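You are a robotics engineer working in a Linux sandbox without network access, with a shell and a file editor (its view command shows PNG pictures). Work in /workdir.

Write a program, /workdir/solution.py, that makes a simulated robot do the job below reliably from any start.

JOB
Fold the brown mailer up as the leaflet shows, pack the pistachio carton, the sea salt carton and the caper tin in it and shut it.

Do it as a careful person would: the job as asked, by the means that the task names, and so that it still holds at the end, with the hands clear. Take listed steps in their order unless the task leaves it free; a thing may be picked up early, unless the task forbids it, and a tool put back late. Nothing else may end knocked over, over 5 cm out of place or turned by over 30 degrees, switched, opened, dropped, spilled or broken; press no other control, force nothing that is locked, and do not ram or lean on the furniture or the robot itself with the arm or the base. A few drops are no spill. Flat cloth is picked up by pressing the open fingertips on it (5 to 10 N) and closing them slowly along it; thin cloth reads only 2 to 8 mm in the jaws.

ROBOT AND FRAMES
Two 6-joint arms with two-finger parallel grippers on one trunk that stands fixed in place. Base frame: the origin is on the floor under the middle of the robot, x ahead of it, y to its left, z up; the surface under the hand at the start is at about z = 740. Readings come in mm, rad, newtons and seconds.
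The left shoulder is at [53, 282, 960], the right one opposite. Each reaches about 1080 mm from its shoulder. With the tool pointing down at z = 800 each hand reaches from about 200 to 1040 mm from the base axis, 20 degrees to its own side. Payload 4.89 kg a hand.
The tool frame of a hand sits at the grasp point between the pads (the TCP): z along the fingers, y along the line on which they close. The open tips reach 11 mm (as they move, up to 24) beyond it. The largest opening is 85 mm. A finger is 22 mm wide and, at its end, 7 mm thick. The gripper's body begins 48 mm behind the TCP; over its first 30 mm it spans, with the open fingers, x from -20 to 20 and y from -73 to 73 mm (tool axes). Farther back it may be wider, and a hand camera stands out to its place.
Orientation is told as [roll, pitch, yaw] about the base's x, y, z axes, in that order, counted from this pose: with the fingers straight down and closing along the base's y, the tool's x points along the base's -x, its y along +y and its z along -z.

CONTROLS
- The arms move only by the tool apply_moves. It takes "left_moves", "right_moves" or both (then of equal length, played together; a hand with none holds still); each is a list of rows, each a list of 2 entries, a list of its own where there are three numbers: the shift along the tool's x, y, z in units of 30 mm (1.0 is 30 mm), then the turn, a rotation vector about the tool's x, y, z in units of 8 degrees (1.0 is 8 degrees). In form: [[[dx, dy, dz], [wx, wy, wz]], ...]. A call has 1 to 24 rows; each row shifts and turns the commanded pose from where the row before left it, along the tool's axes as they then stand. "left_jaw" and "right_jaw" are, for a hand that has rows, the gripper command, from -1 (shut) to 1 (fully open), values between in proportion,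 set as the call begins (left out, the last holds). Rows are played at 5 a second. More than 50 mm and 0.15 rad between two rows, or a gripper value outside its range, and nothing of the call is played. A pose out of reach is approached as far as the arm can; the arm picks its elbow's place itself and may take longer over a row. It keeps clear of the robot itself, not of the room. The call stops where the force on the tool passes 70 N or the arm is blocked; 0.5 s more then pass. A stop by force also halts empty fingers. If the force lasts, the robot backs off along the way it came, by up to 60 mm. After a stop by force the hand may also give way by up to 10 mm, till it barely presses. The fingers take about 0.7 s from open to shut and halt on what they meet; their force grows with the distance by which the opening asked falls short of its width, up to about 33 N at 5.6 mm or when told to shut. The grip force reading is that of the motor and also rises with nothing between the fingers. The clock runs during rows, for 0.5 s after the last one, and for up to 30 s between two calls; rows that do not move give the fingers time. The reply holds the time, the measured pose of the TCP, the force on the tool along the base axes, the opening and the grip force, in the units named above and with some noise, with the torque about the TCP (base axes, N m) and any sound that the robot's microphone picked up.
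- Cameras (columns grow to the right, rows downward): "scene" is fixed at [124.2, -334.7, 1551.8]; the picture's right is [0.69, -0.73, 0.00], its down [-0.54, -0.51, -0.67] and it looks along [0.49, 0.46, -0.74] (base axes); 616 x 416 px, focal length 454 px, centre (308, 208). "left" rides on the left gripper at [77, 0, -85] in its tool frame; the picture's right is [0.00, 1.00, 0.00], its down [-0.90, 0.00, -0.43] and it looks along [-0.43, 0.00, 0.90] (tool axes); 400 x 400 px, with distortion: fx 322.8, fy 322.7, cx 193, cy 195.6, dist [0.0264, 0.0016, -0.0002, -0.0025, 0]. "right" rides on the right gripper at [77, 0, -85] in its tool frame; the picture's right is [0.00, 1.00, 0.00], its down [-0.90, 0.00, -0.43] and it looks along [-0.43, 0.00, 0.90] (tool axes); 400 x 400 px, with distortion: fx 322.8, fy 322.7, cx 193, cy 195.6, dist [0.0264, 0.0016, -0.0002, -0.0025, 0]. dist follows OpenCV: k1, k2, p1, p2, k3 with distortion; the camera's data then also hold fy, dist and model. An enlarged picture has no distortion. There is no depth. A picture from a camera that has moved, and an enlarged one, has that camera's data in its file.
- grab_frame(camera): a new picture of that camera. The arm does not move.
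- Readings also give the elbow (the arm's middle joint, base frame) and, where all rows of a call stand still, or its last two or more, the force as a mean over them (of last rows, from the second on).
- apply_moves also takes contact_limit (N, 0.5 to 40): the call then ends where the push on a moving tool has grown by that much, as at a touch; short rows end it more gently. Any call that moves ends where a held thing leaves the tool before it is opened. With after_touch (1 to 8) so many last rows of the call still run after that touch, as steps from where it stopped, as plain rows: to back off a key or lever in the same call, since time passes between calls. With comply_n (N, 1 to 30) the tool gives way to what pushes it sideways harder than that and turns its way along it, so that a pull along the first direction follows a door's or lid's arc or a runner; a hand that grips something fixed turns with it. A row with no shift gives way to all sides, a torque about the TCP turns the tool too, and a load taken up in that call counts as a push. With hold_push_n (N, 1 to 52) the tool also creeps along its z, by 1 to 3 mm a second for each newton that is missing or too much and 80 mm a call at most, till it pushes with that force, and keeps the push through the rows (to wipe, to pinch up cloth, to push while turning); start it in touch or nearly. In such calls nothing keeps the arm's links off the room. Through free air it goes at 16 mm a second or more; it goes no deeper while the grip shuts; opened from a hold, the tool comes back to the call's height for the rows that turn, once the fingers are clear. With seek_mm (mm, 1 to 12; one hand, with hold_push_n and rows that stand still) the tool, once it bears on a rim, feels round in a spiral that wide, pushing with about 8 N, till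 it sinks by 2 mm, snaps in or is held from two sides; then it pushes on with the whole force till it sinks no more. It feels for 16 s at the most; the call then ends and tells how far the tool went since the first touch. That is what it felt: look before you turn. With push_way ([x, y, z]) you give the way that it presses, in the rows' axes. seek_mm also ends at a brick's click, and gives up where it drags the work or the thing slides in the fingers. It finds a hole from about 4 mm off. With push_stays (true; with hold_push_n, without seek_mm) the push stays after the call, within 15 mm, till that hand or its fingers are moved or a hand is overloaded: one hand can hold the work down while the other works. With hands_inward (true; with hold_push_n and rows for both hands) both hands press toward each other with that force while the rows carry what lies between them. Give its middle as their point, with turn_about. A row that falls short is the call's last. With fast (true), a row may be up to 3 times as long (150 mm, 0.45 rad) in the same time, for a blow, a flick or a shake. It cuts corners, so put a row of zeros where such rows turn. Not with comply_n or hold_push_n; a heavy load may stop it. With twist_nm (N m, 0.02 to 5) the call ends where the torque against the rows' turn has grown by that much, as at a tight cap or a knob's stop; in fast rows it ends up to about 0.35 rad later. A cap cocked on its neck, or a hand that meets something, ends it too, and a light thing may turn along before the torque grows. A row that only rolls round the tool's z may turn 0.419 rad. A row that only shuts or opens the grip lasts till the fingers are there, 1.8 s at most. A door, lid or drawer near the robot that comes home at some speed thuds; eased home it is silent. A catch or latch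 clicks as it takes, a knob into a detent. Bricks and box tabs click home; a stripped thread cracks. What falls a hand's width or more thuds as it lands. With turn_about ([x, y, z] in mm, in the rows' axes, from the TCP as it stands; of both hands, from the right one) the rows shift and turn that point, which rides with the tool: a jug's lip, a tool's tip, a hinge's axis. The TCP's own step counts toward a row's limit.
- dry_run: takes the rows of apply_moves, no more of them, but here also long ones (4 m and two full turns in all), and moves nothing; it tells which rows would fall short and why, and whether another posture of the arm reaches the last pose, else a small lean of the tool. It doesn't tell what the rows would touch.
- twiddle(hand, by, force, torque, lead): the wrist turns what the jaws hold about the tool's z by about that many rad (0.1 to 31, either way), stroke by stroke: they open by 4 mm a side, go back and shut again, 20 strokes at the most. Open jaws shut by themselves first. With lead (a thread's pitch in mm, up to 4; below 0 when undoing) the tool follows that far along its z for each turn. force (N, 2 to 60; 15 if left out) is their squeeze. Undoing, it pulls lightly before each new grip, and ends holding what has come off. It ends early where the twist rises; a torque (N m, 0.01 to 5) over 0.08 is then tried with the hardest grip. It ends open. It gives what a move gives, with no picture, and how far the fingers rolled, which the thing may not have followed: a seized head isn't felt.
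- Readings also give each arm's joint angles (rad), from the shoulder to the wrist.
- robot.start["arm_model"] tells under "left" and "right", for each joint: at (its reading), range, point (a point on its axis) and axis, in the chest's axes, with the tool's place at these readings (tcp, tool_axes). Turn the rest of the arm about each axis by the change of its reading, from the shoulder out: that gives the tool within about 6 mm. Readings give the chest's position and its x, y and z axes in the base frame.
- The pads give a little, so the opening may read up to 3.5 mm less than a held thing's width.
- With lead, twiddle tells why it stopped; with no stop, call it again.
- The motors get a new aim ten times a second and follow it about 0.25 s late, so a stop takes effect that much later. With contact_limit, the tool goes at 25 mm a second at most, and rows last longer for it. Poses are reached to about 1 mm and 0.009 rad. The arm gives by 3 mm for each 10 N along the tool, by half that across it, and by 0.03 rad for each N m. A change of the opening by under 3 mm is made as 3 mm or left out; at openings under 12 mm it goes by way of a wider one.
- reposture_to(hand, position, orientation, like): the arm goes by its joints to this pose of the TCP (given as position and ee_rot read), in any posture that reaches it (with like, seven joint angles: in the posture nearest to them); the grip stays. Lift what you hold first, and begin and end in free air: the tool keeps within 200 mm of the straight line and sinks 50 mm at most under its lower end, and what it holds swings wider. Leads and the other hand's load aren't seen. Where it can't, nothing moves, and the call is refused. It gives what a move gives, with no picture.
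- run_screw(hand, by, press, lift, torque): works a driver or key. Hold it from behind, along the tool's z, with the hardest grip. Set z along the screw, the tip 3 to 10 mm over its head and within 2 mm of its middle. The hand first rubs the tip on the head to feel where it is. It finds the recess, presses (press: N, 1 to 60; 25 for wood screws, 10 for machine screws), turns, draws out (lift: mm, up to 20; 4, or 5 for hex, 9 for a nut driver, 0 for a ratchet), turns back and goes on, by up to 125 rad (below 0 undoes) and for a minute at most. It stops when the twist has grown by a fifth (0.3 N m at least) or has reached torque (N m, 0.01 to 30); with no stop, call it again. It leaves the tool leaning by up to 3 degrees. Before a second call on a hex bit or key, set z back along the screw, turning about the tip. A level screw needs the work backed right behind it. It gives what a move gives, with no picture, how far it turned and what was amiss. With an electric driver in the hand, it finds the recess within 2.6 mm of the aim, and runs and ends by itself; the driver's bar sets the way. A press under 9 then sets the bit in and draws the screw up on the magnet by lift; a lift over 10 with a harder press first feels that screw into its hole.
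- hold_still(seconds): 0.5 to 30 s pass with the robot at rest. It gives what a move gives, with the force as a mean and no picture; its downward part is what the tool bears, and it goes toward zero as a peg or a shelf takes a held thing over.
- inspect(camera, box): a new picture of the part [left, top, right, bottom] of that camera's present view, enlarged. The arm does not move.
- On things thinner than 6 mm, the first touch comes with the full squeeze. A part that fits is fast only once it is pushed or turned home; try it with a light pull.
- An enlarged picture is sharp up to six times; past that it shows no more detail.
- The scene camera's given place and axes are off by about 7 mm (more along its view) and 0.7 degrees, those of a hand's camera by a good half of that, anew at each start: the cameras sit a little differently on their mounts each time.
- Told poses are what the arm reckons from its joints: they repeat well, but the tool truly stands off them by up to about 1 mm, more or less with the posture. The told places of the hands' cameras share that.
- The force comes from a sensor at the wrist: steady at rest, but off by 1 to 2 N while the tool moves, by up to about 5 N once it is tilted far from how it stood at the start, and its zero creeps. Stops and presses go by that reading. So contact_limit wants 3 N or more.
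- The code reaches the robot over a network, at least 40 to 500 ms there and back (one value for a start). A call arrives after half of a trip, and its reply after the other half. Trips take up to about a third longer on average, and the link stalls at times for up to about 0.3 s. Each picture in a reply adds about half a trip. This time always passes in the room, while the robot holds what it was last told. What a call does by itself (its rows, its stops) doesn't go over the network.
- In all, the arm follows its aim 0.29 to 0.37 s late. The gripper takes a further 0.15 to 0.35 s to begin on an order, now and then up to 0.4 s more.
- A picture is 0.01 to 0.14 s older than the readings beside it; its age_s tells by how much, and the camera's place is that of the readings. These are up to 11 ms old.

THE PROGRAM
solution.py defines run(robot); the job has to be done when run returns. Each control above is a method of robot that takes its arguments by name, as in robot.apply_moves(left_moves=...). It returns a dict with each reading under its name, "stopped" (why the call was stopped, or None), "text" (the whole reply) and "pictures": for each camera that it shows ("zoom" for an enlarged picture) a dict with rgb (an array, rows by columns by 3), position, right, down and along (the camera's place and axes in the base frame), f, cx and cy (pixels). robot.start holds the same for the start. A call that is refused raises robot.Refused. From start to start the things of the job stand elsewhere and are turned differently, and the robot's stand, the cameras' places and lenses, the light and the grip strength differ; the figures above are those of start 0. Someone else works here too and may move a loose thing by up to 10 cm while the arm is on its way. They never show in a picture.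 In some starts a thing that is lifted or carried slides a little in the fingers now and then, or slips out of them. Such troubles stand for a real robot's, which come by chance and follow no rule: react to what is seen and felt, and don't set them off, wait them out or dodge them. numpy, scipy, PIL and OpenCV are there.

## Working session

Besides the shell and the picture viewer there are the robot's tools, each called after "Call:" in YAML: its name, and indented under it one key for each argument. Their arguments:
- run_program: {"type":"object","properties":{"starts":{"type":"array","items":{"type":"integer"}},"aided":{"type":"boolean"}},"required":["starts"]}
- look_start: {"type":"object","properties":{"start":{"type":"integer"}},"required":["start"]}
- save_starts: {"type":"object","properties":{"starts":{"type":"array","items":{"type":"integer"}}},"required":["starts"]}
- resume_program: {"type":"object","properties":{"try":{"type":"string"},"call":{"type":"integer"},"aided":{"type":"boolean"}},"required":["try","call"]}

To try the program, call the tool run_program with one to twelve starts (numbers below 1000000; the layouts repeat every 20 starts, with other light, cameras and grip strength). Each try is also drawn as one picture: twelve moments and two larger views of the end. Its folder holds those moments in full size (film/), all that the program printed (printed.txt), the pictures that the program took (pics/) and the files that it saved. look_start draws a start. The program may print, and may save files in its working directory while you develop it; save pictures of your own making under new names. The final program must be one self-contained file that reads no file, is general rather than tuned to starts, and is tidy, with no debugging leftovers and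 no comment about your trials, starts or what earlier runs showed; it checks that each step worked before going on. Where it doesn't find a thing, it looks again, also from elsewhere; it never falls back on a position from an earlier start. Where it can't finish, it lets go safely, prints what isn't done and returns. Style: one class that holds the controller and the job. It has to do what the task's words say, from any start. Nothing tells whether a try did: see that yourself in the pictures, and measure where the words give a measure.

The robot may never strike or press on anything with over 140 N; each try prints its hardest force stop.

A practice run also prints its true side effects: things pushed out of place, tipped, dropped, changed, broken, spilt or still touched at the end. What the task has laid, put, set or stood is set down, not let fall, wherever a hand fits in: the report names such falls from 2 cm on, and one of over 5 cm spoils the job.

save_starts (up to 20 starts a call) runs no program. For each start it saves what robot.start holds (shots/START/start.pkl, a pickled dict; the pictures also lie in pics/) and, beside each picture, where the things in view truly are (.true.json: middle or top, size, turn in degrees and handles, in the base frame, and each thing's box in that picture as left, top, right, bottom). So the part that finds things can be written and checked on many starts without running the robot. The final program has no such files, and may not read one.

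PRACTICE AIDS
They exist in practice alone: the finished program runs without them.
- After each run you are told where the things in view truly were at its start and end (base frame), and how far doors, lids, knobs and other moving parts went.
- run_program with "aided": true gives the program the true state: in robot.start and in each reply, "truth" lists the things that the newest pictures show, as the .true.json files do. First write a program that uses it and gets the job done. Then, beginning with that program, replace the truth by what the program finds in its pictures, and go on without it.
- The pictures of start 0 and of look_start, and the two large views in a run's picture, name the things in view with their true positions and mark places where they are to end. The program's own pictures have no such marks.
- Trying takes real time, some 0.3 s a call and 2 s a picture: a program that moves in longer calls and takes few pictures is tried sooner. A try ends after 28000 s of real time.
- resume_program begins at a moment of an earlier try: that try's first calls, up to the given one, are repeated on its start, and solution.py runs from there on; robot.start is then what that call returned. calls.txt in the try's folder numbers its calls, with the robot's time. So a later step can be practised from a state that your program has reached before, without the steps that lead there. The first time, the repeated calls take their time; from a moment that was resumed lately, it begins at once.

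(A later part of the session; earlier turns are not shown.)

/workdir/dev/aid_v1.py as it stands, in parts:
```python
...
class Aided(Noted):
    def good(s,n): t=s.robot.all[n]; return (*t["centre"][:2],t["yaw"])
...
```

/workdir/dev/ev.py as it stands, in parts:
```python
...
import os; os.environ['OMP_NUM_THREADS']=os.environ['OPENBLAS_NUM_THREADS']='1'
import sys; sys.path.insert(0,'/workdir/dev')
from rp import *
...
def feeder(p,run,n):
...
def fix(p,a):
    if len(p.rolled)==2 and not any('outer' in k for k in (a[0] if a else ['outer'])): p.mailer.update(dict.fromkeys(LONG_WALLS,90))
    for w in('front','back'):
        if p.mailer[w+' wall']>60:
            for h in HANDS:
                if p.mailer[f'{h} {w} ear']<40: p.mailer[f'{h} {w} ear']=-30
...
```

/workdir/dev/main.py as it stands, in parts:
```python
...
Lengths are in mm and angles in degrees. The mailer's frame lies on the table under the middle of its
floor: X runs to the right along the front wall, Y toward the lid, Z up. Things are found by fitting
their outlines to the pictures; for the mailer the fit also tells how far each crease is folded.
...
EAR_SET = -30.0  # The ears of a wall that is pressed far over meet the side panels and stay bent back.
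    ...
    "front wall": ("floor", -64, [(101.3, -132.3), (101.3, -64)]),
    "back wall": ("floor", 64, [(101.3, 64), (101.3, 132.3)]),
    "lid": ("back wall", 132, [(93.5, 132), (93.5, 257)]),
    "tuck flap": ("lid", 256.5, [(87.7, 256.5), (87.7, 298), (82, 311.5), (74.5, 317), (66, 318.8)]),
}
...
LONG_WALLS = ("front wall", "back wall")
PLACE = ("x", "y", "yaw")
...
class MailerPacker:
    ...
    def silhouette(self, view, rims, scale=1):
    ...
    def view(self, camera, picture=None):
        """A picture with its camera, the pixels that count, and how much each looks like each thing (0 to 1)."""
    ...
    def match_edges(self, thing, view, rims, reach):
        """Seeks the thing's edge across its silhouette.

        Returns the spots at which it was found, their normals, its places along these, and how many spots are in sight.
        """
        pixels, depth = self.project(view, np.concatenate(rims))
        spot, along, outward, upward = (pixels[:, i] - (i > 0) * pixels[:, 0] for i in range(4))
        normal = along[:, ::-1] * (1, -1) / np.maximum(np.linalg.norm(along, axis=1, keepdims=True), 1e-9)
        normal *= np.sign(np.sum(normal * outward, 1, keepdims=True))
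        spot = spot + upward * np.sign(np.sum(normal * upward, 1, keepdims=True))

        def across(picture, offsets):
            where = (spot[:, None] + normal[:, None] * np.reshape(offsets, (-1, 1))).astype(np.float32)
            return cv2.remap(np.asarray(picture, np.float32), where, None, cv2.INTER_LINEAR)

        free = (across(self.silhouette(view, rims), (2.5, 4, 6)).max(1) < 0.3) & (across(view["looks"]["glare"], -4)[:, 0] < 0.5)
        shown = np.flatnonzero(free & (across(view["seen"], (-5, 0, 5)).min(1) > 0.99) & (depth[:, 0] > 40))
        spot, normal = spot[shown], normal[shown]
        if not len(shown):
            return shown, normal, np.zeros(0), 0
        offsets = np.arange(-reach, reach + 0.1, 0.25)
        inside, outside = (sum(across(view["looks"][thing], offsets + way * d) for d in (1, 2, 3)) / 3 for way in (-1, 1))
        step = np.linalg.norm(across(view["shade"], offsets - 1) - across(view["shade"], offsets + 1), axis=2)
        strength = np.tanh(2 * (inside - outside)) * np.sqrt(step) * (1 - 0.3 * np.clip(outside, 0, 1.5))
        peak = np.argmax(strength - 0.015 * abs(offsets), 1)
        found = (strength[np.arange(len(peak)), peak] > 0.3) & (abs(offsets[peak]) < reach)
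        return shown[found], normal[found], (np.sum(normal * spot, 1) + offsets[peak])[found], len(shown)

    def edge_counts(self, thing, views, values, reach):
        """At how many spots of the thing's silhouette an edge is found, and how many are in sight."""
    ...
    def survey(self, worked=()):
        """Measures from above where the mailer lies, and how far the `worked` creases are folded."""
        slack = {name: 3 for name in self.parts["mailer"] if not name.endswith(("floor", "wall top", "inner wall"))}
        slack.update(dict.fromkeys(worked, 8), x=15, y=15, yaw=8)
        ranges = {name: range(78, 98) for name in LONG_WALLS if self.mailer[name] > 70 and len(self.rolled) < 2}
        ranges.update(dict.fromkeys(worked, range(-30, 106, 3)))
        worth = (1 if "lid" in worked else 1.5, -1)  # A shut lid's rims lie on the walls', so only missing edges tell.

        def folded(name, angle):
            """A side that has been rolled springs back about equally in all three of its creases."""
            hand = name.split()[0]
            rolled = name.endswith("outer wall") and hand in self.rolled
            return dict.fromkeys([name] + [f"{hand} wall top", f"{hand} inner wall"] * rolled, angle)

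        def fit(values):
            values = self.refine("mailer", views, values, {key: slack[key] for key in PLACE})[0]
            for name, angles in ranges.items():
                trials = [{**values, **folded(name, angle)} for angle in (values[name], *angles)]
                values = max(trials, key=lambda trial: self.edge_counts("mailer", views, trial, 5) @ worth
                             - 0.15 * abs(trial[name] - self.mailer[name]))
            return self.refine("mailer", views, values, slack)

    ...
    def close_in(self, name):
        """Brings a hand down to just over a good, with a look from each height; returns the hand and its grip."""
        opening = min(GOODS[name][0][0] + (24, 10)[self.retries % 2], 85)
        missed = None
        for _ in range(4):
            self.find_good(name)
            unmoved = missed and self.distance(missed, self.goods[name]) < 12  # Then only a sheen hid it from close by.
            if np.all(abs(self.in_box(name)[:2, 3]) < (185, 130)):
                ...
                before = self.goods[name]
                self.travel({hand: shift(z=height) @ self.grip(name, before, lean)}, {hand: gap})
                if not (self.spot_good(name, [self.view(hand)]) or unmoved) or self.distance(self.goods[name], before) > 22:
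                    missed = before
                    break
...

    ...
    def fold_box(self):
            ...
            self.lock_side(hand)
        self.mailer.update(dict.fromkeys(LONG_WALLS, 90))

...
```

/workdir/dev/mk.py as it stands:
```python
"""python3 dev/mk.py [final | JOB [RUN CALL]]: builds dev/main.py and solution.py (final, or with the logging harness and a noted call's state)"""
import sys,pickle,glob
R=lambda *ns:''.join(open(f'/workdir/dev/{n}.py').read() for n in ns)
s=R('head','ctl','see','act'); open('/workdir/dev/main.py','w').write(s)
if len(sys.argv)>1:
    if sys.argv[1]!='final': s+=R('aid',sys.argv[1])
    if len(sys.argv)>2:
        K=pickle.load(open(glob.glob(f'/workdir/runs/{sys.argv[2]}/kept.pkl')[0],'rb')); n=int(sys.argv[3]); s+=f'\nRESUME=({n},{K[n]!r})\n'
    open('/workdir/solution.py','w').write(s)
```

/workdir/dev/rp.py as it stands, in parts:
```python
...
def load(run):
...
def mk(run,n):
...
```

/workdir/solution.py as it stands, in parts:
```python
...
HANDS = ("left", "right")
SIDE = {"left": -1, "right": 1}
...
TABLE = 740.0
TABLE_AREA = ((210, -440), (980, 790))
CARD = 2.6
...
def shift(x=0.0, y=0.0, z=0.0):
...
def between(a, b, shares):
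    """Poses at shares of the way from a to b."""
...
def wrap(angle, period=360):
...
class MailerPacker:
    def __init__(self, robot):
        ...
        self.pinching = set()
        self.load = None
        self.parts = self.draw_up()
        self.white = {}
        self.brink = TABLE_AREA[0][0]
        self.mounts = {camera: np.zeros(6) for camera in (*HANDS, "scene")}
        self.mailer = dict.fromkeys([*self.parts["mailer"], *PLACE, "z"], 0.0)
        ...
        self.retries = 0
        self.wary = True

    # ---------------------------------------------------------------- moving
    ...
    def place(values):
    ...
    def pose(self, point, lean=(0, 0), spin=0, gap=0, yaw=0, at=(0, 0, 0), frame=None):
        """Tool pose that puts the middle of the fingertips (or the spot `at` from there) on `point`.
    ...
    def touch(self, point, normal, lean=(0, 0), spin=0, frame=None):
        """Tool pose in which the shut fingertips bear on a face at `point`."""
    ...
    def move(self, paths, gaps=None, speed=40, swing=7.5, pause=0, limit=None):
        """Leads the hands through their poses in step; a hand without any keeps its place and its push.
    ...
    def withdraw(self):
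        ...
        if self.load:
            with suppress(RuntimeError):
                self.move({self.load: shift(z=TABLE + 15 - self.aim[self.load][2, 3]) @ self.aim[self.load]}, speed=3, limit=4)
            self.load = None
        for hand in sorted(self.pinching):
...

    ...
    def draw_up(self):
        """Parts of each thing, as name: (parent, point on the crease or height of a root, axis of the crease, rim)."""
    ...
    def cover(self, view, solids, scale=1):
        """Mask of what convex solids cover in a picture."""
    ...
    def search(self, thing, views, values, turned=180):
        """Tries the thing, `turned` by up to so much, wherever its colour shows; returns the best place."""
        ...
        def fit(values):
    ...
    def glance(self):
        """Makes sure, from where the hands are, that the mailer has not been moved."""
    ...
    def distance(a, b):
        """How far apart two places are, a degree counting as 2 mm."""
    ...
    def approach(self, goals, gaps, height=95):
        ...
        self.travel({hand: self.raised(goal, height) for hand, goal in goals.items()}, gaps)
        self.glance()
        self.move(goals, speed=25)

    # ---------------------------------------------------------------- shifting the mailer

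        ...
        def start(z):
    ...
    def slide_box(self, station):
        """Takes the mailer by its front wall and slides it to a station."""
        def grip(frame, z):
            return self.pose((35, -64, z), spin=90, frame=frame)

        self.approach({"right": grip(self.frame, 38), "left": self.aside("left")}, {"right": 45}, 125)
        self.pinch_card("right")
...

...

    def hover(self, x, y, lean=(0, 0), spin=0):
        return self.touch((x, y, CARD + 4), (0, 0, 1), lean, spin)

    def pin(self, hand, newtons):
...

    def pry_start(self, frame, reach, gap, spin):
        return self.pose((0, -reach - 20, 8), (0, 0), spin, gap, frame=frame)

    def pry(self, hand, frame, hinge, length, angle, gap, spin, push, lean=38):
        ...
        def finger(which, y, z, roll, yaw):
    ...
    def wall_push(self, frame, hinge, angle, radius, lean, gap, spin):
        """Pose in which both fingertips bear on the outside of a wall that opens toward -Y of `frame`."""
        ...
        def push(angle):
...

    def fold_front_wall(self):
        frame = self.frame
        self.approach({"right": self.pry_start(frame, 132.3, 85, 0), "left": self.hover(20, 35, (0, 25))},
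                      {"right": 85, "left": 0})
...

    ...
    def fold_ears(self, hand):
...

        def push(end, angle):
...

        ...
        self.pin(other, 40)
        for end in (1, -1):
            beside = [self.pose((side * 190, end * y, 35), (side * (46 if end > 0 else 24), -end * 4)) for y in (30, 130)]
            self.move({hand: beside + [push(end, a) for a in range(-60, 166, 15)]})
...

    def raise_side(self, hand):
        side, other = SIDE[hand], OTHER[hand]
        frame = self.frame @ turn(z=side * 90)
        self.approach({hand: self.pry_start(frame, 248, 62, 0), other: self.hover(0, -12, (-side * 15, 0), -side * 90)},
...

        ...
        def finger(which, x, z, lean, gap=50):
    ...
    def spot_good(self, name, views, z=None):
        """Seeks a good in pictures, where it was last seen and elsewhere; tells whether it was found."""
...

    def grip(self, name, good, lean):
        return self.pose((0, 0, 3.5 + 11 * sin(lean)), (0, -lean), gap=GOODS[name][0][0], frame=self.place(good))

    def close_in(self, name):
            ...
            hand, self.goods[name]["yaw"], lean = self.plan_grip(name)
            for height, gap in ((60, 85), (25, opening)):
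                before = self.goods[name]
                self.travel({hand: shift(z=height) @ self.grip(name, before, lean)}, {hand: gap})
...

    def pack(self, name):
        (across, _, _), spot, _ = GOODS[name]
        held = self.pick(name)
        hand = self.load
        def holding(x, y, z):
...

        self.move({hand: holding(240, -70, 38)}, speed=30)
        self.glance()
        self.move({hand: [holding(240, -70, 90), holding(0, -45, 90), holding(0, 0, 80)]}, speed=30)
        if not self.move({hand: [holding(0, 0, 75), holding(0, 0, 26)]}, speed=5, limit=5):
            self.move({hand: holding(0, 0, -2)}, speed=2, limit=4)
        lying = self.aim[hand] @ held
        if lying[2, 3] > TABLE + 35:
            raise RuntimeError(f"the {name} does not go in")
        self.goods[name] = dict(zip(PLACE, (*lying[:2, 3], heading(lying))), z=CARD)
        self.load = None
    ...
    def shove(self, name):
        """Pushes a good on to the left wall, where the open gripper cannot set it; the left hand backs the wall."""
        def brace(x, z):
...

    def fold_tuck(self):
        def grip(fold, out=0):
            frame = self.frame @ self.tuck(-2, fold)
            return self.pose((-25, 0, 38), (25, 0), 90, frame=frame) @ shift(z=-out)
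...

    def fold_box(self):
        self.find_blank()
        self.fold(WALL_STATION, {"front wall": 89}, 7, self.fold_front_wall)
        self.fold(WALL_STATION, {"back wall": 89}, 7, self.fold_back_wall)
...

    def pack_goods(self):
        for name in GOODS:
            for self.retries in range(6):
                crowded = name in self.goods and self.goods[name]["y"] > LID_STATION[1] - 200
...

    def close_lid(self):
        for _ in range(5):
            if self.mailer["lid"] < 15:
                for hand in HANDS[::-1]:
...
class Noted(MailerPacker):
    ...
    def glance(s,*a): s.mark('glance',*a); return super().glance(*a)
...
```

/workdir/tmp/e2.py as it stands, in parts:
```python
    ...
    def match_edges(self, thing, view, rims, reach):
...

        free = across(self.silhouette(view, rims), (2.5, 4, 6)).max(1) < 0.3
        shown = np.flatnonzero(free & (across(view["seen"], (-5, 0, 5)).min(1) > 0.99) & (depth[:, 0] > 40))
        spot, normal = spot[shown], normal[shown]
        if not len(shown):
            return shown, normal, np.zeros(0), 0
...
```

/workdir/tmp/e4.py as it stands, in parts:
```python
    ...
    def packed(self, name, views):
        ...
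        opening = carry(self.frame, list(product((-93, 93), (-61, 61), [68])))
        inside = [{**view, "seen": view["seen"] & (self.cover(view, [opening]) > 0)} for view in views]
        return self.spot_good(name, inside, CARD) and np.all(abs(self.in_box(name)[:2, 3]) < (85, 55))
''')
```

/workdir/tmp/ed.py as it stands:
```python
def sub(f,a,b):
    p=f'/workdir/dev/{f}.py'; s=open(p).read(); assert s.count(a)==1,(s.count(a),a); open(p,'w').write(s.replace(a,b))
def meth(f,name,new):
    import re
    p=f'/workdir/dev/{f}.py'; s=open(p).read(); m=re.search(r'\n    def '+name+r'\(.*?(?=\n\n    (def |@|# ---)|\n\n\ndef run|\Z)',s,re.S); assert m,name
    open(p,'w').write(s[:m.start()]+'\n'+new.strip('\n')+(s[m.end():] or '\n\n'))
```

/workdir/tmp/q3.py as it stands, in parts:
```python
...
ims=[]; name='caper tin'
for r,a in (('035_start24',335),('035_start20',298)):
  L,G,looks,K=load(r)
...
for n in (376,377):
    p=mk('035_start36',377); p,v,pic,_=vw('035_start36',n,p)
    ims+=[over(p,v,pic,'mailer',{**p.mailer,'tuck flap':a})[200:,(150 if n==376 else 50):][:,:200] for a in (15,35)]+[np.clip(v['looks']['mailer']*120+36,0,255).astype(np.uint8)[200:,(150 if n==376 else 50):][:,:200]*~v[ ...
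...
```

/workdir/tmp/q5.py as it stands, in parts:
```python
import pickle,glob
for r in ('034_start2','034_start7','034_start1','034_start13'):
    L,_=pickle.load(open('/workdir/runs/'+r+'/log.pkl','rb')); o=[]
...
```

```bash
cd /workdir/tmp && cat > e.py <<'E'
from ed import *
sub('see','''        free = (across(self.silhouette(view, rims), (2.5, 4, 6)).max(1) < 0.3) & (across(view["looks"]["glare"], -4)[:, 0] < 0.5)
''','''        free = across(self.silhouette(view, rims), (2.5, 4, 6)).max(1) < 0.3
        if thing == "mailer":  # Card that faces a lamp looks as pale as the table.
            free &= across(view["looks"]["glare"], -4)[:, 0] < 0.5
''')
sub('act','''        ranges.update(dict.fromkeys(worked, range(-30, 106, 3)))
''','''        ranges.update({name: np.arange(EAR_SET * name.endswith("ear"), 106, 3) for name in worked})
''')
E
python3 e.py && cd .. && cat > tmp/q2.py <<'E'
import sys; sys.path.insert(0,'/workdir/dev')
from ev import *
for run in ('034_start7','034_start6','035_start36','035_start27','035_start20'):
  L,G,looks,K=load(run)
  for kind,n,a,b in looks:
    if kind=='survey' and list(a[0])==['tuck flap']:
      o=[]
      for bel in (35,0):
        p=mk(run,n); p.mailer.update({'tuck flap':bel,'front wall':90,'back wall':90}); feeder(p,run,n); V=p.survey(['tuck flap']); o.append(round(p.mailer['tuck flap']))
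      print(run,n,L[n]['all']['tuck flap']['now'],o,*['%d:%d/%d'%(a,*p.edge_counts('mailer',V,{**p.mailer,'tuck flap':a},5)) for a in range(0,100,12)])
E
python3 tmp/q2.py
```

```text
034_start7 395 35.7 [33, 33] 0:475/561 12:484/511 24:475/492 36:473/510 48:471/516 60:448/510 72:439/506 84:420/484 96:419/480
034_start7 412 48.2 [117, 117] 0:425/550 12:425/555 24:455/603 36:458/599 48:460/597 60:452/576 72:473/605 84:449/585 96:454/573
034_start7 420 48.2 [117, 117] 0:419/544 12:419/552 24:440/599 36:439/597 48:443/592 60:439/573 72:459/599 84:435/581 96:447/576
034_start6 391 35.1 [33, 33] 0:469/542 12:476/489 24:470/474 36:466/486 48:466/489 60:453/491 72:435/479 84:409/457 96:410/454
035_start36 374 35.4 [30, 30] 0:460/540 12:469/489 24:460/472 36:457/487 48:452/492 60:430/485 72:408/476 84:397/463 96:396/459
035_start36 391 36.4 [30, 30] 0:462/539 12:472/490 24:464/473 36:461/487 48:459/493 60:439/491 72:421/478 84:404/465 96:401/459
035_start27 374 36.0 [36, 36] 0:470/555 12:477/549 24:472/539 36:466/547 48:462/550 60:444/551 72:421/535 84:402/520 96:402/516
035_start20 434 35.4 [33, 33] 0:494/571 12:497/522 24:491/501 36:489/515 48:486/515 60:467/503 72:447/492 84:432/485 96:431/486
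```

```bash
cd /workdir/tmp && cat > e.py <<'E'
from ed import *
sub('act','self.mailer.update(dict.fromkeys(LONG_WALLS, 90))','self.mailer.update(dict.fromkeys(LONG_WALLS, 89))')
sub('ev','LONG_WALLS,90','LONG_WALLS,89')
sub('act','{key: slack[key] for key in PLACE})[0]','{key: slack[key] for key in (*PLACE, "back wall")})[0]')
E
python3 e.py && cd .. && sed -i "s/'front wall':90,'back wall':90/'front wall':89,'back wall':89/" tmp/q2.py && python3 tmp/q2.py; grep -A8 'fold_wing_left' runs/034_start7/printed.txt | cut -c1-150 | head -9;  python3 dev/lg.py 034_start7 410 413 lid tf bw fw llw rlw | cut -d' ' -f1-4,15-
```

```text
034_start7 395 35.7 [33, 33] 0:513/584 12:521/566 24:514/517 36:526/529 48:507/534 60:493/537 72:485/528 84:477/518 96:473/514
034_start7 412 48.2 [47, 46] 0:411/555 12:410/564 24:409/619 36:411/615 48:414/612 60:410/596 72:425/617 84:426/613 96:424/609
034_start7 420 48.2 [46, 51] 0:409/561 12:410/567 24:410/621 36:411/617 48:414/614 60:413/596 72:416/603 84:430/615 96:426/609
034_start6 391 35.1 [33, 33] 0:495/563 12:503/541 24:495/496 36:509/509 48:490/508 60:486/515 72:472/505 84:459/494 96:459/489
035_start36 374 35.4 [34, 34] 0:487/550 12:492/525 24:488/494 36:504/508 48:486/513 60:465/508 72:461/505 84:432/481 96:432/477
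035_start36 391 36.4 [35, 35] 0:486/545 12:510/527 24:486/489 36:502/502 48:482/504 60:464/505 72:460/500 84:433/479 96:434/474
035_start27 374 36.0 [36, 36] 0:504/581 12:539/593 24:565/578 36:579/587 48:556/588 60:534/584 72:529/582 84:507/567 96:504/559
035_start20 434 35.4 [33, 33] 0:516/583 12:519/562 24:513/525 36:531/539 48:513/539 60:497/526 72:492/524 84:470/511 96:472/508
#381 t=893 fold_wing_left llw=93
#398 t=932 fold_tuck M=520,204,-91 tf=36(saw -30)
#415 t=972 fold_tuck tf=48(saw -30)
Broke off fold tuck: the mailer is no longer where it was
#423 t=990 fold_tuck
enough
                                                                                                                                                      
410 fold_tuck:980 M 520,204,741,-91,0 bw=91 llw=93 lid=1 rlw=94 tf=48 
411 withdraw:261 M 520,204,741,-91,0 fw=90 llw=93 lid=1 rlw=94 tf=48 
412 withdraw:263 M 520,204,741,-91,0 bw=91 fw=90 llw=93 lid=1 rlw=94 tf=48 
413 lookout:484 M 520,204,741,-91,0 llw=93 lid=1 rlw=94 tf=48 
```

```bash
cd /workdir/tmp && cat > e.py <<'E'
from ed import *
sub('act','''            for height, gap in ((60, 85), (25, opening)):
''','''            for height, gap, leeway in ((60, 85, 22), (25, opening, 22 if unmoved else 9)):
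''')
sub('act','''                if not (self.spot_good(name, [self.view(hand)]) or unmoved) or self.distance(self.goods[name], before) > 22:
''','''                there = self.spot_good(name, [self.view(hand)]) or unmoved
                if not there or self.distance(self.goods[name], before) > leeway:
''')
sub('act','''        self.move({hand: holding(240, -70, 38)}, speed=30)
        self.glance()
        self.move({hand: [holding(240, -70, 90), holding(0, -45, 90), holding(0, 0, 80)]}, speed=30)
''','''        self.glance()
        way = [self.aim[hand], holding(240, -70, 38), holding(240, -70, 90), holding(0, -45, 90), holding(0, 0, 80)]
        self.move({hand: way[1:]}, speed=30)
''')
sub('act','''        if lying[2, 3] > TABLE + 35:
''','''        if lying[2, 3] > TABLE + 35:
            self.move({hand: way[::-1]}, speed=30)
''')
sub('act','''    def pack(self, name):
''','''    def pack(self, name):
        """Carries a good past the lid's wing into the box and sets it down by touch."""
''')
E
python3 e.py && cd .. && python3 dev/mk.py final && awk 'length>120{print NR": "$0}' solution.py; python3 -m pyflakes solution.py 2>&1 | head; wc solution.py
```

```text
174:             rows += [dict(zip(HANDS, poses)) for poses in zip(*(between(last[hand], goal[hand], shares) for hand in HANDS))]
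255:                 self.move({self.load: shift(z=TABLE + 15 - self.aim[self.load][2, 3]) @ self.aim[self.load]}, speed=3, limit=4)
369:         rays = np.dstack([(columns - centre[0]) / focal[0], (rows - centre[1]) / focal[1], np.ones(red.shape)]) @ pose[:3, :3].T
388:         looks = np.concatenate([view["looks"][thing][view["seen"] & (self.silhouette(view, rims) > 0)] for view in views])
428:         inside, outside = (sum(across(view["looks"][thing], offsets + way * d) for d in (1, 2, 3)) / 3 for way in (-1, 1))
489:         goals = {hand: self.pose((side * 140, 0, height), spin=side * spin, gap=85, frame=frame) for hand, side in SIDE.items()}
496:         self.move({hand: self.pose((side * 212, -15, 165), (side * 35, 0), side * 90, 85) for hand, side in SIDE.items()}, pause=1)
510:         self.mailer = self.search("mailer", [self.view(*item) for item in self.robot.start["pictures"].items()], self.mailer)
517:             self.mailer, share = self.refine("mailer", views, self.mailer, {"x": 20, "y": 20, "yaw": 10}, calibrate=True)
548:                 values, share = max((values, share), fit(self.search("mailer", views, self.mailer, 90)), key=lambda pair: pair[1])
602:         pairs = np.array([pair for pair in product(spots + [(0, -95)], repeat=2) if np.hypot(*np.subtract(*pair)) > 240])
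607:             rooms = np.min([2 * (70 - abs(wrap(bearing - 95))), np.minimum(left.real, right.real) - max(250, self.brink),
640:         self.move({"right": [grip(frame, 38) for frame in between(self.frame, self.place(station), np.linspace(0.1, 1, 10))]})
683:             self.move({hand: [under(14, 9, 12, roll * 0.6, -4, push), under(23, 10, 28, 0, -3, push * 0.7)]}, speed=6, swing=4)
722:         way += [self.wall_push(frame, 64, a, 232, np.interp(a, (70, 100), (35, 55)), 85, 180) for a in range(60, 105, 4)]
727:         self.move({"left": [self.wall_push(frame, 64, 70, 80, 55, 85, 180), self.wall_push(frame, 64, 74, 290, 35, 85, 180)]})
747:             beside = [self.pose((side * 190, end * y, 35), (side * (46 if end > 0 else 24), -end * 4)) for y in (30, 130)]
749:             self.move({hand: [push(end, a) for a in range(150, 59, -15)] + [self.pose((side * 170, 0, 60), (side * 35, 0))]})
778:             way = [finger(-1, 255, 65, 50)] + [finger(-1, 103.3 + 120 * cos(a) + 5 * sin(a), 120 * sin(a), 50) for a in range(36, 91, 9)]
780:         self.approach({hand: way[0], other: self.hover(-side * 10, -4, (-side * 30, 0), -side * 90)}, {hand: 50, other: 0}, 115)
800:         self.move({hand: [self.pose((side * 100, -10, 55), gap=30), self.pose((side * 118, -25, 110), gap=30)]}, speed=15)
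834:             self.goods[name] = {**values, "yaw": last["yaw"] + (across != along) * wrap(values["yaw"] - last["yaw"], 180)}
941:         push = [self.pose((x, y, z), (0, -10)) for x, z in ((start, 30), (start, 12), (-21.5, 12), (-10, 12), (-10, 75))]
942:         self.approach({"left": brace(-180, 100), "right": self.pose((10, -45, 100), (0, -10))}, {"left": 85, "right": 0})
945:         self.move({"right": push[3:] + [self.pose((10, -45, 100), (0, -10))], "left": [brace(-125, 58), brace(-180, 100)]}, speed=15)
1097:         self.spot_good(name, [{**view, "seen": view["seen"] & (self.cover(view, [opening]) > 0)} for view in views], CARD)
1126:         stages = {"folding the box": self.fold_box, "packing the goods": self.pack_goods, "shutting the lid": self.close_lid}
python3.13: No module named pyflakes
 1139  7524 62056 solution.py
```

```bash
cd /workdir/tmp && cat > e.py <<'E'
from ed import *
sub('ctl','''            rows += [dict(zip(HANDS, poses)) for poses in zip(*(between(last[hand], goal[hand], shares) for hand in HANDS))]
''','''            legs = [between(last[hand], goal[hand], shares) for hand in HANDS]
            rows += [dict(zip(HANDS, poses)) for poses in zip(*legs)]
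''')
sub('ctl','''            with suppress(RuntimeError):
                self.move({self.load: shift(z=TABLE + 15 - self.aim[self.load][2, 3]) @ self.aim[self.load]}, speed=3, limit=4)
''','''            aim = self.aim[self.load]
            with suppress(RuntimeError):
                self.move({self.load: shift(z=TABLE + 15 - aim[2, 3]) @ aim}, speed=3, limit=4)
''')
sub('see','''        rays = np.dstack([(columns - centre[0]) / focal[0], (rows - centre[1]) / focal[1], np.ones(red.shape)]) @ pose[:3, :3].T
''','''        rays = np.dstack([(np.dstack([columns, rows]) - centre) / focal, np.ones(red.shape)]) @ pose[:3, :3].T
''')
sub('see','''        looks = np.concatenate([view["looks"][thing][view["seen"] & (self.silhouette(view, rims) > 0)] for view in views])
''','''        looks = np.concatenate([view["looks"][thing][view["seen"] & (self.silhouette(view, rims) > 0)]
                                for view in views])
''')
sub('see','''        inside, outside = (sum(across(view["looks"][thing], offsets + way * d) for d in (1, 2, 3)) / 3 for way in (-1, 1))
''','''        inside, outside = (sum(across(view["looks"][thing], offsets + way * d) for d in (1, 2, 3)) / 3
                           for way in (-1, 1))
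''')
for a,b in [
('gap=85, frame=frame) for hand, side in SIDE.items()}','gap=85, frame=frame)\n                 for hand, side in SIDE.items()}'),
('side * 90, 85) for hand, side in SIDE.items()}, pause=1)','side * 90, 85)\n                   for hand, side in SIDE.items()}, pause=1)'),
('''        self.mailer = self.search("mailer", [self.view(*item) for item in self.robot.start["pictures"].items()], self.mailer)
''','''        views = [self.view(camera, picture) for camera, picture in self.robot.start["pictures"].items()]
        self.mailer = self.search("mailer", views, self.mailer)
        slack = {"x": 20, "y": 20, "yaw": 10}
'''),
('self.mailer, {"x": 20, "y": 20, "yaw": 10}, calibrate','self.mailer, slack, calibrate'),
('''                values, share = max((values, share), fit(self.search("mailer", views, self.mailer, 90)), key=lambda pair: pair[1])
''','''                elsewhere = fit(self.search("mailer", views, self.mailer, 90))
                values, share = max((values, share), elsewhere, key=lambda pair: pair[1])
'''),
('''        pairs = np.array([pair for pair in product(spots + [(0, -95)], repeat=2) if''','''        spots.append((0, -95))
        pairs = np.array([pair for pair in product(spots, repeat=2) if'''),
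('95))), np.minimum(left.real','95))),\n                            np.minimum(left.real'),
('''        self.move({"right": [grip(frame, 38) for frame in between(self.frame, self.place(station), np.linspace(0.1, 1, 10))]})
''','''        way = between(self.frame, self.place(station), np.linspace(0.1, 1, 10))
        self.move({"right": [grip(frame) for frame in way]})
'''),
('''        def grip(frame, z):
            return self.pose((35, -64, z), spin=90, frame=frame)''','''        def grip(frame):
            return self.pose((35, -64, 38), spin=90, frame=frame)'''),
('grip(self.frame, 38)','grip(self.frame)'),
('push * 0.7)]}, speed=6, swing=4)','push * 0.7)]},\n                      speed=6, swing=4)'),
('85, 180) for a in range(60, 105, 4)]','85, 180)\n                for a in range(60, 105, 4)]'),
('55, 85, 180), self.wall_push(frame, 64, 74','55, 85, 180),\n                            self.wall_push(frame, 64, 74'),
('-end * 4)) for y in (30, 130)]','-end * 4))\n                      for y in (30, 130)]'),
('''            self.move({hand: [push(end, a) for a in range(150, 59, -15)] + [self.pose((side * 170, 0, 60), (side * 35, 0))]})
''','''            self.move({hand: [push(end, a) for a in range(150, 59, -15)] + [clear]})
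'''),
('''        for end in (1, -1):
''','''        clear = self.pose((side * 170, 0, 60), (side * 35, 0))
        for end in (1, -1):
'''),
('way = [finger(-1, 255, 65, 50)] + [finger','way = [finger(-1, 255, 65, 50)]\n            way += [finger'),
('-side * 90)}, {hand: 50, other: 0}, 115)','-side * 90)},\n                      {hand: 50, other: 0}, 115)'),
('''[self.pose((side * 100, -10, 55), gap=30), self.pose((side * 118, -25, 110), gap=30)]}, speed=15)''','''[self.pose((side * 100, -10, 55), gap=30), self.pose((side * 118, -25, 110), gap=30)]},
                  speed=15)'''),
('''            self.goods[name] = {**values, "yaw": last["yaw"] + (across != along) * wrap(values["yaw"] - last["yaw"], 180)}
''','''            turned = 0 if across == along else wrap(values["yaw"] - last["yaw"], 180)
            self.goods[name] = {**values, "yaw": last["yaw"] + turned}
'''),
('''        push = [self.pose((x, y, z), (0, -10)) for x, z in ((start, 30), (start, 12), (-21.5, 12), (-10, 12), (-10, 75))]
''','''        push = [self.pose((x, y, z), (0, -10))
                for x, z in ((start, 30), (start, 12), (-21.5, 12), (-10, 12), (-10, 75))]
        above = self.pose((10, -45, 100), (0, -10))
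'''),
('"right": self.pose((10, -45, 100), (0, -10))}','"right": above}'),
('push[3:] + [self.pose((10, -45, 100), (0, -10))]','push[3:] + [above]'),
('''"""Pushes a good on to the left wall, where the open gripper cannot set it; the left hand backs the wall."""''',
 '''"""Pushes a good farther left than the open gripper can set it, but leaves room for the lid's wing."""'''),
('''        self.spot_good(name, [{**view, "seen": view["seen"] & (self.cover(view, [opening]) > 0)} for view in views], CARD)
''','''        inside = [{**view, "seen": view["seen"] & (self.cover(view, [opening]) > 0)} for view in views]
        self.spot_good(name, inside, CARD)
'''),
('self.pack_goods, "shutting','self.pack_goods,\n                  "shutting'),
('''    def hover(self, x, y, lean=(0, 0), spin=0):
''','''    def hover(self, x, y, lean=(0, 0), spin=0):
        """Pose of shut fingers just over a spot of the lying card."""
'''),
('''    def pry_start(self, frame, reach, gap, spin):
''','''    def pry_start(self, frame, reach, gap, spin):
        """Pose beside the edge of a flap that reaches so far toward -Y of `frame`."""
'''),
('''    def fold_front_wall(self):
''','''    def fold_front_wall(self):
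        """Lifts the front wall and presses it over while the other hand holds the floor down."""
'''),
('''    def raise_side(self, hand):
''','''    def raise_side(self, hand):
        """Stands a side panel up against the ears; it springs halfway back."""
'''),
('''    def grip(self, name, good, lean):
''','''    def grip(self, name, good, lean):
        """Tool pose in which the fingers hold a good low on its sides."""
'''),
('''    def fold_tuck(self):
''','''    def fold_tuck(self):
        """Pinches the tuck flap from above and bends it forward."""
'''),
('''    def fold_box(self):
''','''    def fold_box(self):
        """In the leaflet's order: long walls, ears, outer walls, inner walls."""
'''),
('''    def pack_goods(self):
''','''    def pack_goods(self):
        """Lays the goods side by side on the floor of the box."""
'''),
('''    def close_lid(self):
''','''    def close_lid(self):
        """In the leaflet's order: wings, tuck flap, lid."""
'''),
]: sub('act',a,b)
sub('ctl','''        self.load = None
        self.parts = self.draw_up()
        self.white = {}
        self.brink = TABLE_AREA[0][0]
''','''        self.load = None  # The hand that holds a good.
        self.parts = self.draw_up()
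        self.white = {}  # Each camera's colour cast.
        self.brink = TABLE_AREA[0][0]  # The table's near edge.
''')
sub('ctl','''        self.wary = True
''','''        self.wary = True  # Off for one action after a break for which the mailer turned out not to have moved.
''')
E
python3 e.py && cd .. && python3 dev/mk.py final && awk 'length>120{print NR": "$0}' solution.py; python3 - <<'E'
import ast,re
s=open('/workdir/solution.py').read(); t=ast.parse(s)
names=[n.name for n in ast.walk(t) if isinstance(n,ast.FunctionDef)]+[x.id for n in t.body if isinstance(n,ast.Assign) for x in ast.walk(n.targets[0]) if isinstance(x,ast.Name)]
print('unused:',[n for n in names if len(re.findall(r'\b'+n+r'\b',s))<2]); print(re.findall(r'.*(?:print\(|open\(|truth).*',s))
E
cat dev/loc.py
```

```text
unused: ['run', '__init__']
['            print(f"Broke off {action.__name__.replace(\'_\', \' \')}: {why}")', '                print(f"Not done: {\', \'.join(list(stages)[done:])} ({why}).")', '        print("The mailer is folded, packed and shut.")']
import sys,os,pickle,json,glob,numpy as np
os.system('python3 /workdir/dev/mk.py') if not os.environ.get('NOMK') else 0
sys.path.insert(0,'/workdir/dev'); np.set_printoptions(precision=1,suppress=True,linewidth=200)
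from sim import Sim
import main; from main import *
cv2.setNumThreads(1)
AB=lambda n:''.join(w[0] for w in n.split()) if ' ' in n else n
class L(MailerPacker):
    stop=None; tag='x'; count=0
    def true(s):
        M,a,g=s.robot.truth(); return {**a,'x':M[0,3],'y':M[1,3],'yaw':heading(M)}
    def attempt(s,action,*a,**k):
        name=action.__name__+''.join('_'+x[:4] for x in a if isinstance(x,str)); s.keep(f'{s.tag}_{name}')
        if name==s.stop: raise SystemExit
        try: return super().attempt(action,*a,**k)
        finally:
            s.robot.report(name); T=s.true(); e=' '.join(f'{AB(n)}{wrap(s.mailer[n]-v):+.0f}' for n,v in T.items() if abs(wrap(s.mailer[n]-v))>(1.2 if n in PLACE else 5))
            if e: print('      vision off:',e)
    def keep(s,n): pickle.dump((s.robot.save(),{k:v for k,v in s.__dict__.items() if k not in('robot','state','parts','stop','tag')}),open(f'/workdir/tmp/st/{n}.pkl','wb'))
def layout(i):
    T={t['name']:t for f in glob.glob(f'/workdir/shots/{i}/**/*.true.json',recursive=True) for t in (lambda j:j if isinstance(j,list) else j['things'])(json.load(open(f)))}
    P=lambda n:(*T[n]['centre'][:2],T[n]['yaw'])
    return dict(mp=P('brown mailer'),board=P('red parts board' if 'red parts board' in T else 'sea salt carton'),leaf=P('mailer leaflet') if 'mailer leaflet' in T else (max(900,P('brown mailer')[0]+450),290,-90))
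def make(i,n=None,**k):
    r=Sim(**{**layout(i),**k}); p=L(r); p.tag=str(i)
    if n: b,d=pickle.load(open(f'/workdir/tmp/st/{i}_{n}.pkl','rb')); r.load(b); p.__dict__.update(d); p.state=r.start; r.near={}; r.touch={}; p.tag='x'
    return r,p
if __name__=='__main__':
    for i in sys.argv[1].split(','):
        r,p=make(int(i)); p.stop=(sys.argv+[None])[2]; print('== layout',i)
        try: p.work()
        except SystemExit: pass
```

```bash
cd /workdir && python3 - <<'E'
import dis,builtins,types
g={}; c=compile(open('solution.py').read(),'s','exec'); exec(c,g)
def walk(c):
    for i in dis.get_instructions(c):
        if i.opname=='LOAD_GLOBAL' and i.argval not in g and not hasattr(builtins,i.argval): print('undefined',c.co_name,i.argval)
    for k in c.co_consts:
        if isinstance(k,types.CodeType): walk(k)
walk(c); print('ok')
E
python3 dev/ev.py 035_start12 035_start36 | tail -2; cmp solution.py dev/main.py
```

```text
ok

x:0.0±0.3 y:-0.0±0.2 yaw:-0.1±0.1 bw:0.1±0.2 fw:-0.3±0.3 be:5.3±0.9 fe:1.6±0.4 ow:0.4±0.4 lw:-1.3±0.2 tf:-1.1±0.6 lid:-1.0±0.0 share [0.95 0.98 0.99] 36s
```

Call:
run_program:
  starts: [100,101,102,104,105,106,109,113,114,115]
  aided: false

```text
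start 100: the program ran to its end; ended at 845 s after 424 calls; force stops 0; side effects: none; picture: runs/036_start100/film.png
truly, at the start (base frame, mm): brown mailer middle [585.0, 229.0, 741.0], turned -99.0 degrees; pistachio carton middle [642.0, -101.0, 759.0], turned 147.0 degrees; brown mailer inside top [589.0, 228.0, 743.0], turned -99.0 degrees; sea salt carton middle [602.0, -170.0, 758.0], turned 150.0 degrees; caper tin middle [559.0, -244.0, 758.0], turned 150.0 degrees; red parts board middle [602.0, -170.0, 744.0], turned 150.0 degrees; brown mailer left outer wall middle [607.0, 364.0, 741.0], turned to 0.0 degrees (shut 90.0, open 0.0); brown mailer left back ear middle [701.0, 340.0, 741.0], turned to 0.0 degrees (shut 90.0, open 0.0); brown mailer left wall top middle [613.0, 401.0, 741.0], turned to 0.0 degrees (shut 90.0, open 0.0); brown mailer left inner wall middle [619.0, 438.0, 741.0], turned to 0.0 degrees (shut 90.0, open 0.0); brown mailer back wall middle [682.0, 213.0, 741.0], turned to -0.0 degrees (shut 90.0, open 0.0); brown mailer left front ear middle [510.0, 371.0, 741.0], turned to -0.0 degrees (shut 90.0, open 0.0); brown mailer left lid wing middle [796.0, 313.0, 741.0], turned to 0.0 degrees (shut 90.0, open 0.0); brown mailer right inner wall middle [551.0, 20.0, 741.0], turned to 0.0 degrees (shut 90.0, open 0.0); brown mailer front wall middle [488.0, 244.0, 741.0], turned to 0.0 degrees (shut 90.0, open 0.0); brown mailer lid middle [777.0, 197.0, 741.0], turned to 0.0 degrees (shut 90.0, open 0.0)
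truly, at the end (base frame, mm): brown mailer middle [517.0, 205.0, 741.0], turned -89.0 degrees; brown mailer left wall top middle [516.0, 305.0, 810.0], turned to 88.8 degrees (shut 90.0, open 0.0); brown mailer right wall top middle [519.0, 105.0, 810.0], turned to 88.4 degrees (shut 90.0, open 0.0); brown mailer left outer wall middle [516.0, 309.0, 776.0], turned to 89.6 degrees (shut 90.0, open 0.0); brown mailer right outer wall middle [519.0, 102.0, 776.0], turned to 89.6 degrees (shut 90.0, open 0.0); brown mailer right lid wing middle [519.0, 113.0, 782.0], turned to 90.3 degrees (shut 90.0, open 0.0); brown mailer left lid wing middle [516.0, 296.0, 782.0], turned to 92.3 degrees (shut 90.0, open 0.0); brown mailer left inner wall middle [516.0, 301.0, 776.0], turned to 90.6 degrees (shut 90.0, open 0.0); brown mailer right inner wall middle [519.0, 109.0, 776.0], turned to 91.0 degrees (shut 90.0, open 0.0); brown mailer lid middle [518.0, 205.0, 807.0], turned to 91.0 degrees (shut 90.0, open 0.0); red parts board middle [602.0, -170.0, 744.0], turned 150.0 degrees; brown mailer front wall middle [453.0, 204.0, 775.0], turned to 89.2 degrees (shut 90.0, open 0.0); brown mailer tuck flap middle [456.0, 204.0, 774.0], turned to 88.6 degrees (shut 90.0, open 0.0); brown mailer back wall middle [581.0, 206.0, 776.0], turned to 91.1 degrees (shut 90.0, open 0.0)
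truly, parts that move: brown mailer left outer wall turns from 90 (shut) to 0 (open) degrees: 0 at the start, 0 to 90.6 on the way, 89.6 at the end; brown mailer left back ear turns from 90 (shut) to 0 (open) degrees: 0 at the start, -51.1 to 164.6 on the way, 89.6 at the end; brown mailer left wall top turns from 90 (shut) to 0 (open) degrees: 0 at the start, -0.5 to 99.6 on the way, 88.8 at the end; brown mailer left inner wall turns from 90 (shut) to 0 (open) degrees: 0 at the start, 0 to 105.2 on the way, 90.6 at the end; brown mailer back wall turns from 90 (shut) to 0 (open) degrees: -0 at the start, -0 to 153.7 on the way, 91.1 at the end; brown mailer left front ear turns from 90 (shut) to 0 (open) degrees: -0 at the start, -56.7 to 162.7 on the way, 89.6 at the end; brown mailer left lid wing turns from 90 (shut) to 0 (open) degrees: 0 at the start, 0 to 169.1 on the way, 92.3 at the end; brown mailer right inner wall turns from 90 (shut) to 0 (open) degrees: 0 at the start, 0 to 106.9 on the way, 91 at the end
The mailer is folded, packed and shut.

start 101: the program ran to its end; ended at 818 s after 410 calls; force stops 0; side effects: none; picture: runs/036_start101/film.png
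truly, at the start (base frame, mm): brown mailer middle [469.0, 190.0, 741.0], turned -121.0 degrees; pistachio carton middle [459.0, -162.0, 759.0], turned -144.0 degrees; brown mailer inside top [472.0, 188.0, 743.0], turned -121.0 degrees; sea salt carton middle [509.0, -224.0, 758.0], turned -141.0 degrees; caper tin middle [563.0, -291.0, 758.0], turned -141.0 degrees; red parts board middle [509.0, -224.0, 744.0], turned -141.0 degrees; brown mailer left back ear middle [618.0, 251.0, 741.0], turned to 0.0 degrees (shut 90.0, open 0.0); brown mailer left wall top middle [558.0, 340.0, 741.0], turned to 0.0 degrees (shut 90.0, open 0.0); brown mailer left inner wall middle [577.0, 372.0, 741.0], turned to 0.0 degrees (shut 90.0, open 0.0); brown mailer left outer wall middle [539.0, 308.0, 741.0], turned to 0.0 degrees (shut 90.0, open 0.0); brown mailer left lid wing middle [697.0, 192.0, 741.0], turned to 0.0 degrees (shut 90.0, open 0.0); brown mailer back wall middle [553.0, 140.0, 741.0], turned to -0.0 degrees (shut 90.0, open 0.0); brown mailer left front ear middle [451.0, 350.0, 741.0], turned to -0.0 degrees (shut 90.0, open 0.0); mailer leaflet middle [932.0, 226.0, 873.0], turned -93.0 degrees; brown mailer lid middle [636.0, 91.0, 741.0], turned to -0.0 degrees (shut 90.0, open 0.0); brown mailer front wall middle [385.0, 240.0, 741.0], turned to 0.0 degrees (shut 90.0, open 0.0)
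truly, at the end (base frame, mm): brown mailer middle [517.0, 205.0, 741.0], turned -90.0 degrees; brown mailer left wall top middle [517.0, 305.0, 809.0], turned to 90.4 degrees (shut 90.0, open 0.0); brown mailer right wall top middle [517.0, 104.0, 809.0], turned to 90.8 degrees (shut 90.0, open 0.0); brown mailer left outer wall middle [517.0, 308.0, 776.0], turned to 89.6 degrees (shut 90.0, open 0.0); brown mailer left lid wing middle [518.0, 296.0, 782.0], turned to 91.2 degrees (shut 90.0, open 0.0); brown mailer right outer wall middle [517.0, 101.0, 776.0], turned to 89.6 degrees (shut 90.0, open 0.0); brown mailer right lid wing middle [517.0, 113.0, 782.0], turned to 90.9 degrees (shut 90.0, open 0.0); brown mailer left inner wall middle [517.0, 301.0, 776.0], turned to 89.0 degrees (shut 90.0, open 0.0); brown mailer right inner wall middle [517.0, 108.0, 776.0], turned to 88.6 degrees (shut 90.0, open 0.0); brown mailer lid middle [517.0, 205.0, 807.0], turned to 91.0 degrees (shut 90.0, open 0.0); red parts board middle [509.0, -224.0, 744.0], turned -141.0 degrees; brown mailer front wall middle [453.0, 205.0, 775.0], turned to 89.2 degrees (shut 90.0, open 0.0); brown mailer tuck flap middle [456.0, 205.0, 774.0], turned to 88.6 degrees (shut 90.0, open 0.0); brown mailer back wall middle [580.0, 204.0, 776.0], turned to 91.1 degrees (shut 90.0, open 0.0)
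truly, parts that move: brown mailer left back ear turns from 90 (shut) to 0 (open) degrees: 0 at the start, -52 to 162.7 on the way, 89.6 at the end; brown mailer left wall top turns from 90 (shut) to 0 (open) degrees: 0 at the start, -0.5 to 99.6 on the way, 90.4 at the end; brown mailer left inner wall turns from 90 (shut) to 0 (open) degrees: 0 at the start, 0 to 108.8 on the way, 89 at the end; brown mailer left outer wall turns from 90 (shut) to 0 (open) degrees: 0 at the start, 0 to 90.7 on the way, 89.6 at the end; brown mailer left lid wing turns from 90 (shut) to 0 (open) degrees: 0 at the start, 0 to 167.6 on the way, 91.2 at the end; brown mailer back wall turns from 90 (shut) to 0 (open) degrees: -0 at the start, -0 to 154 on the way, 91.1 at the end; brown mailer left front ear turns from 90 (shut) to 0 (open) degrees: -0 at the start, -55.6 to 164.2 on the way, 89.6 at the end; brown mailer lid turns from 90 (shut) to 0 (open) degrees: -0 at the start, -4.8 to 91.1 on the way, 91 at the end
The mailer is folded, packed and shut.

start 102: the program ran to its end; ended at 932 s after 439 calls; force stops 0; side effects: none; picture: runs/036_start102/film.png
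truly, at the start (base frame, mm): brown mailer middle [501.0, 101.0, 741.0], turned -97.0 degrees; pistachio carton middle [604.0, -171.0, 759.0], turned 152.0 degrees; brown mailer inside top [505.0, 101.0, 743.0], turned -97.0 degrees; sea salt carton middle [570.0, -244.0, 758.0], turned 155.0 degrees; caper tin middle [534.0, -321.0, 758.0], turned 155.0 degrees; brown mailer left back ear middle [613.0, 217.0, 741.0], turned to 0.0 degrees (shut 90.0, open 0.0); brown mailer left outer wall middle [518.0, 238.0, 741.0], turned to 0.0 degrees (shut 90.0, open 0.0); brown mailer left wall top middle [523.0, 275.0, 741.0], turned to 0.0 degrees (shut 90.0, open 0.0); brown mailer left lid wing middle [710.0, 194.0, 741.0], turned to 0.0 degrees (shut 90.0, open 0.0); brown mailer left inner wall middle [528.0, 311.0, 741.0], turned to 0.0 degrees (shut 90.0, open 0.0); brown mailer back wall middle [599.0, 89.0, 741.0], turned to -0.0 degrees (shut 90.0, open 0.0); brown mailer lid middle [694.0, 77.0, 741.0], turned to 0.0 degrees (shut 90.0, open 0.0); brown mailer left front ear middle [421.0, 241.0, 741.0], turned to -0.0 degrees (shut 90.0, open 0.0); red parts board middle [570.0, -244.0, 744.0], turned 155.0 degrees; brown mailer front wall middle [404.0, 114.0, 741.0], turned to 0.0 degrees (shut 90.0, open 0.0); brown mailer tuck flap middle [786.0, 66.0, 741.0], turned to -0.0 degrees (shut 90.0, open 0.0)
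truly, at the end (base frame, mm): brown mailer left wall top middle [521.0, 304.0, 809.0], turned to 93.5 degrees (shut 90.0, open 0.0); brown mailer right wall top middle [519.0, 104.0, 809.0], turned to 90.6 degrees (shut 90.0, open 0.0); brown mailer left outer wall middle [521.0, 307.0, 776.0], turned to 89.6 degrees (shut 90.0, open 0.0); brown mailer left lid wing middle [521.0, 296.0, 782.0], turned to 90.9 degrees (shut 90.0, open 0.0); brown mailer right outer wall middle [519.0, 100.0, 776.0], turned to 89.6 degrees (shut 90.0, open 0.0); brown mailer right lid wing middle [519.0, 113.0, 782.0], turned to 91.3 degrees (shut 90.0, open 0.0); brown mailer left inner wall middle [521.0, 300.0, 776.0], turned to 85.9 degrees (shut 90.0, open 0.0); brown mailer right inner wall middle [519.0, 108.0, 776.0], turned to 88.8 degrees (shut 90.0, open 0.0); brown mailer lid middle [520.0, 204.0, 807.0], turned to 91.0 degrees (shut 90.0, open 0.0); brown mailer front wall middle [455.0, 205.0, 775.0], turned to 89.2 degrees (shut 90.0, open 0.0); brown mailer tuck flap middle [458.0, 205.0, 774.0], turned to 88.6 degrees (shut 90.0, open 0.0); red parts board middle [570.0, -244.0, 744.0], turned 155.0 degrees; brown mailer back wall middle [583.0, 203.0, 776.0], turned to 91.1 degrees (shut 90.0, open 0.0)
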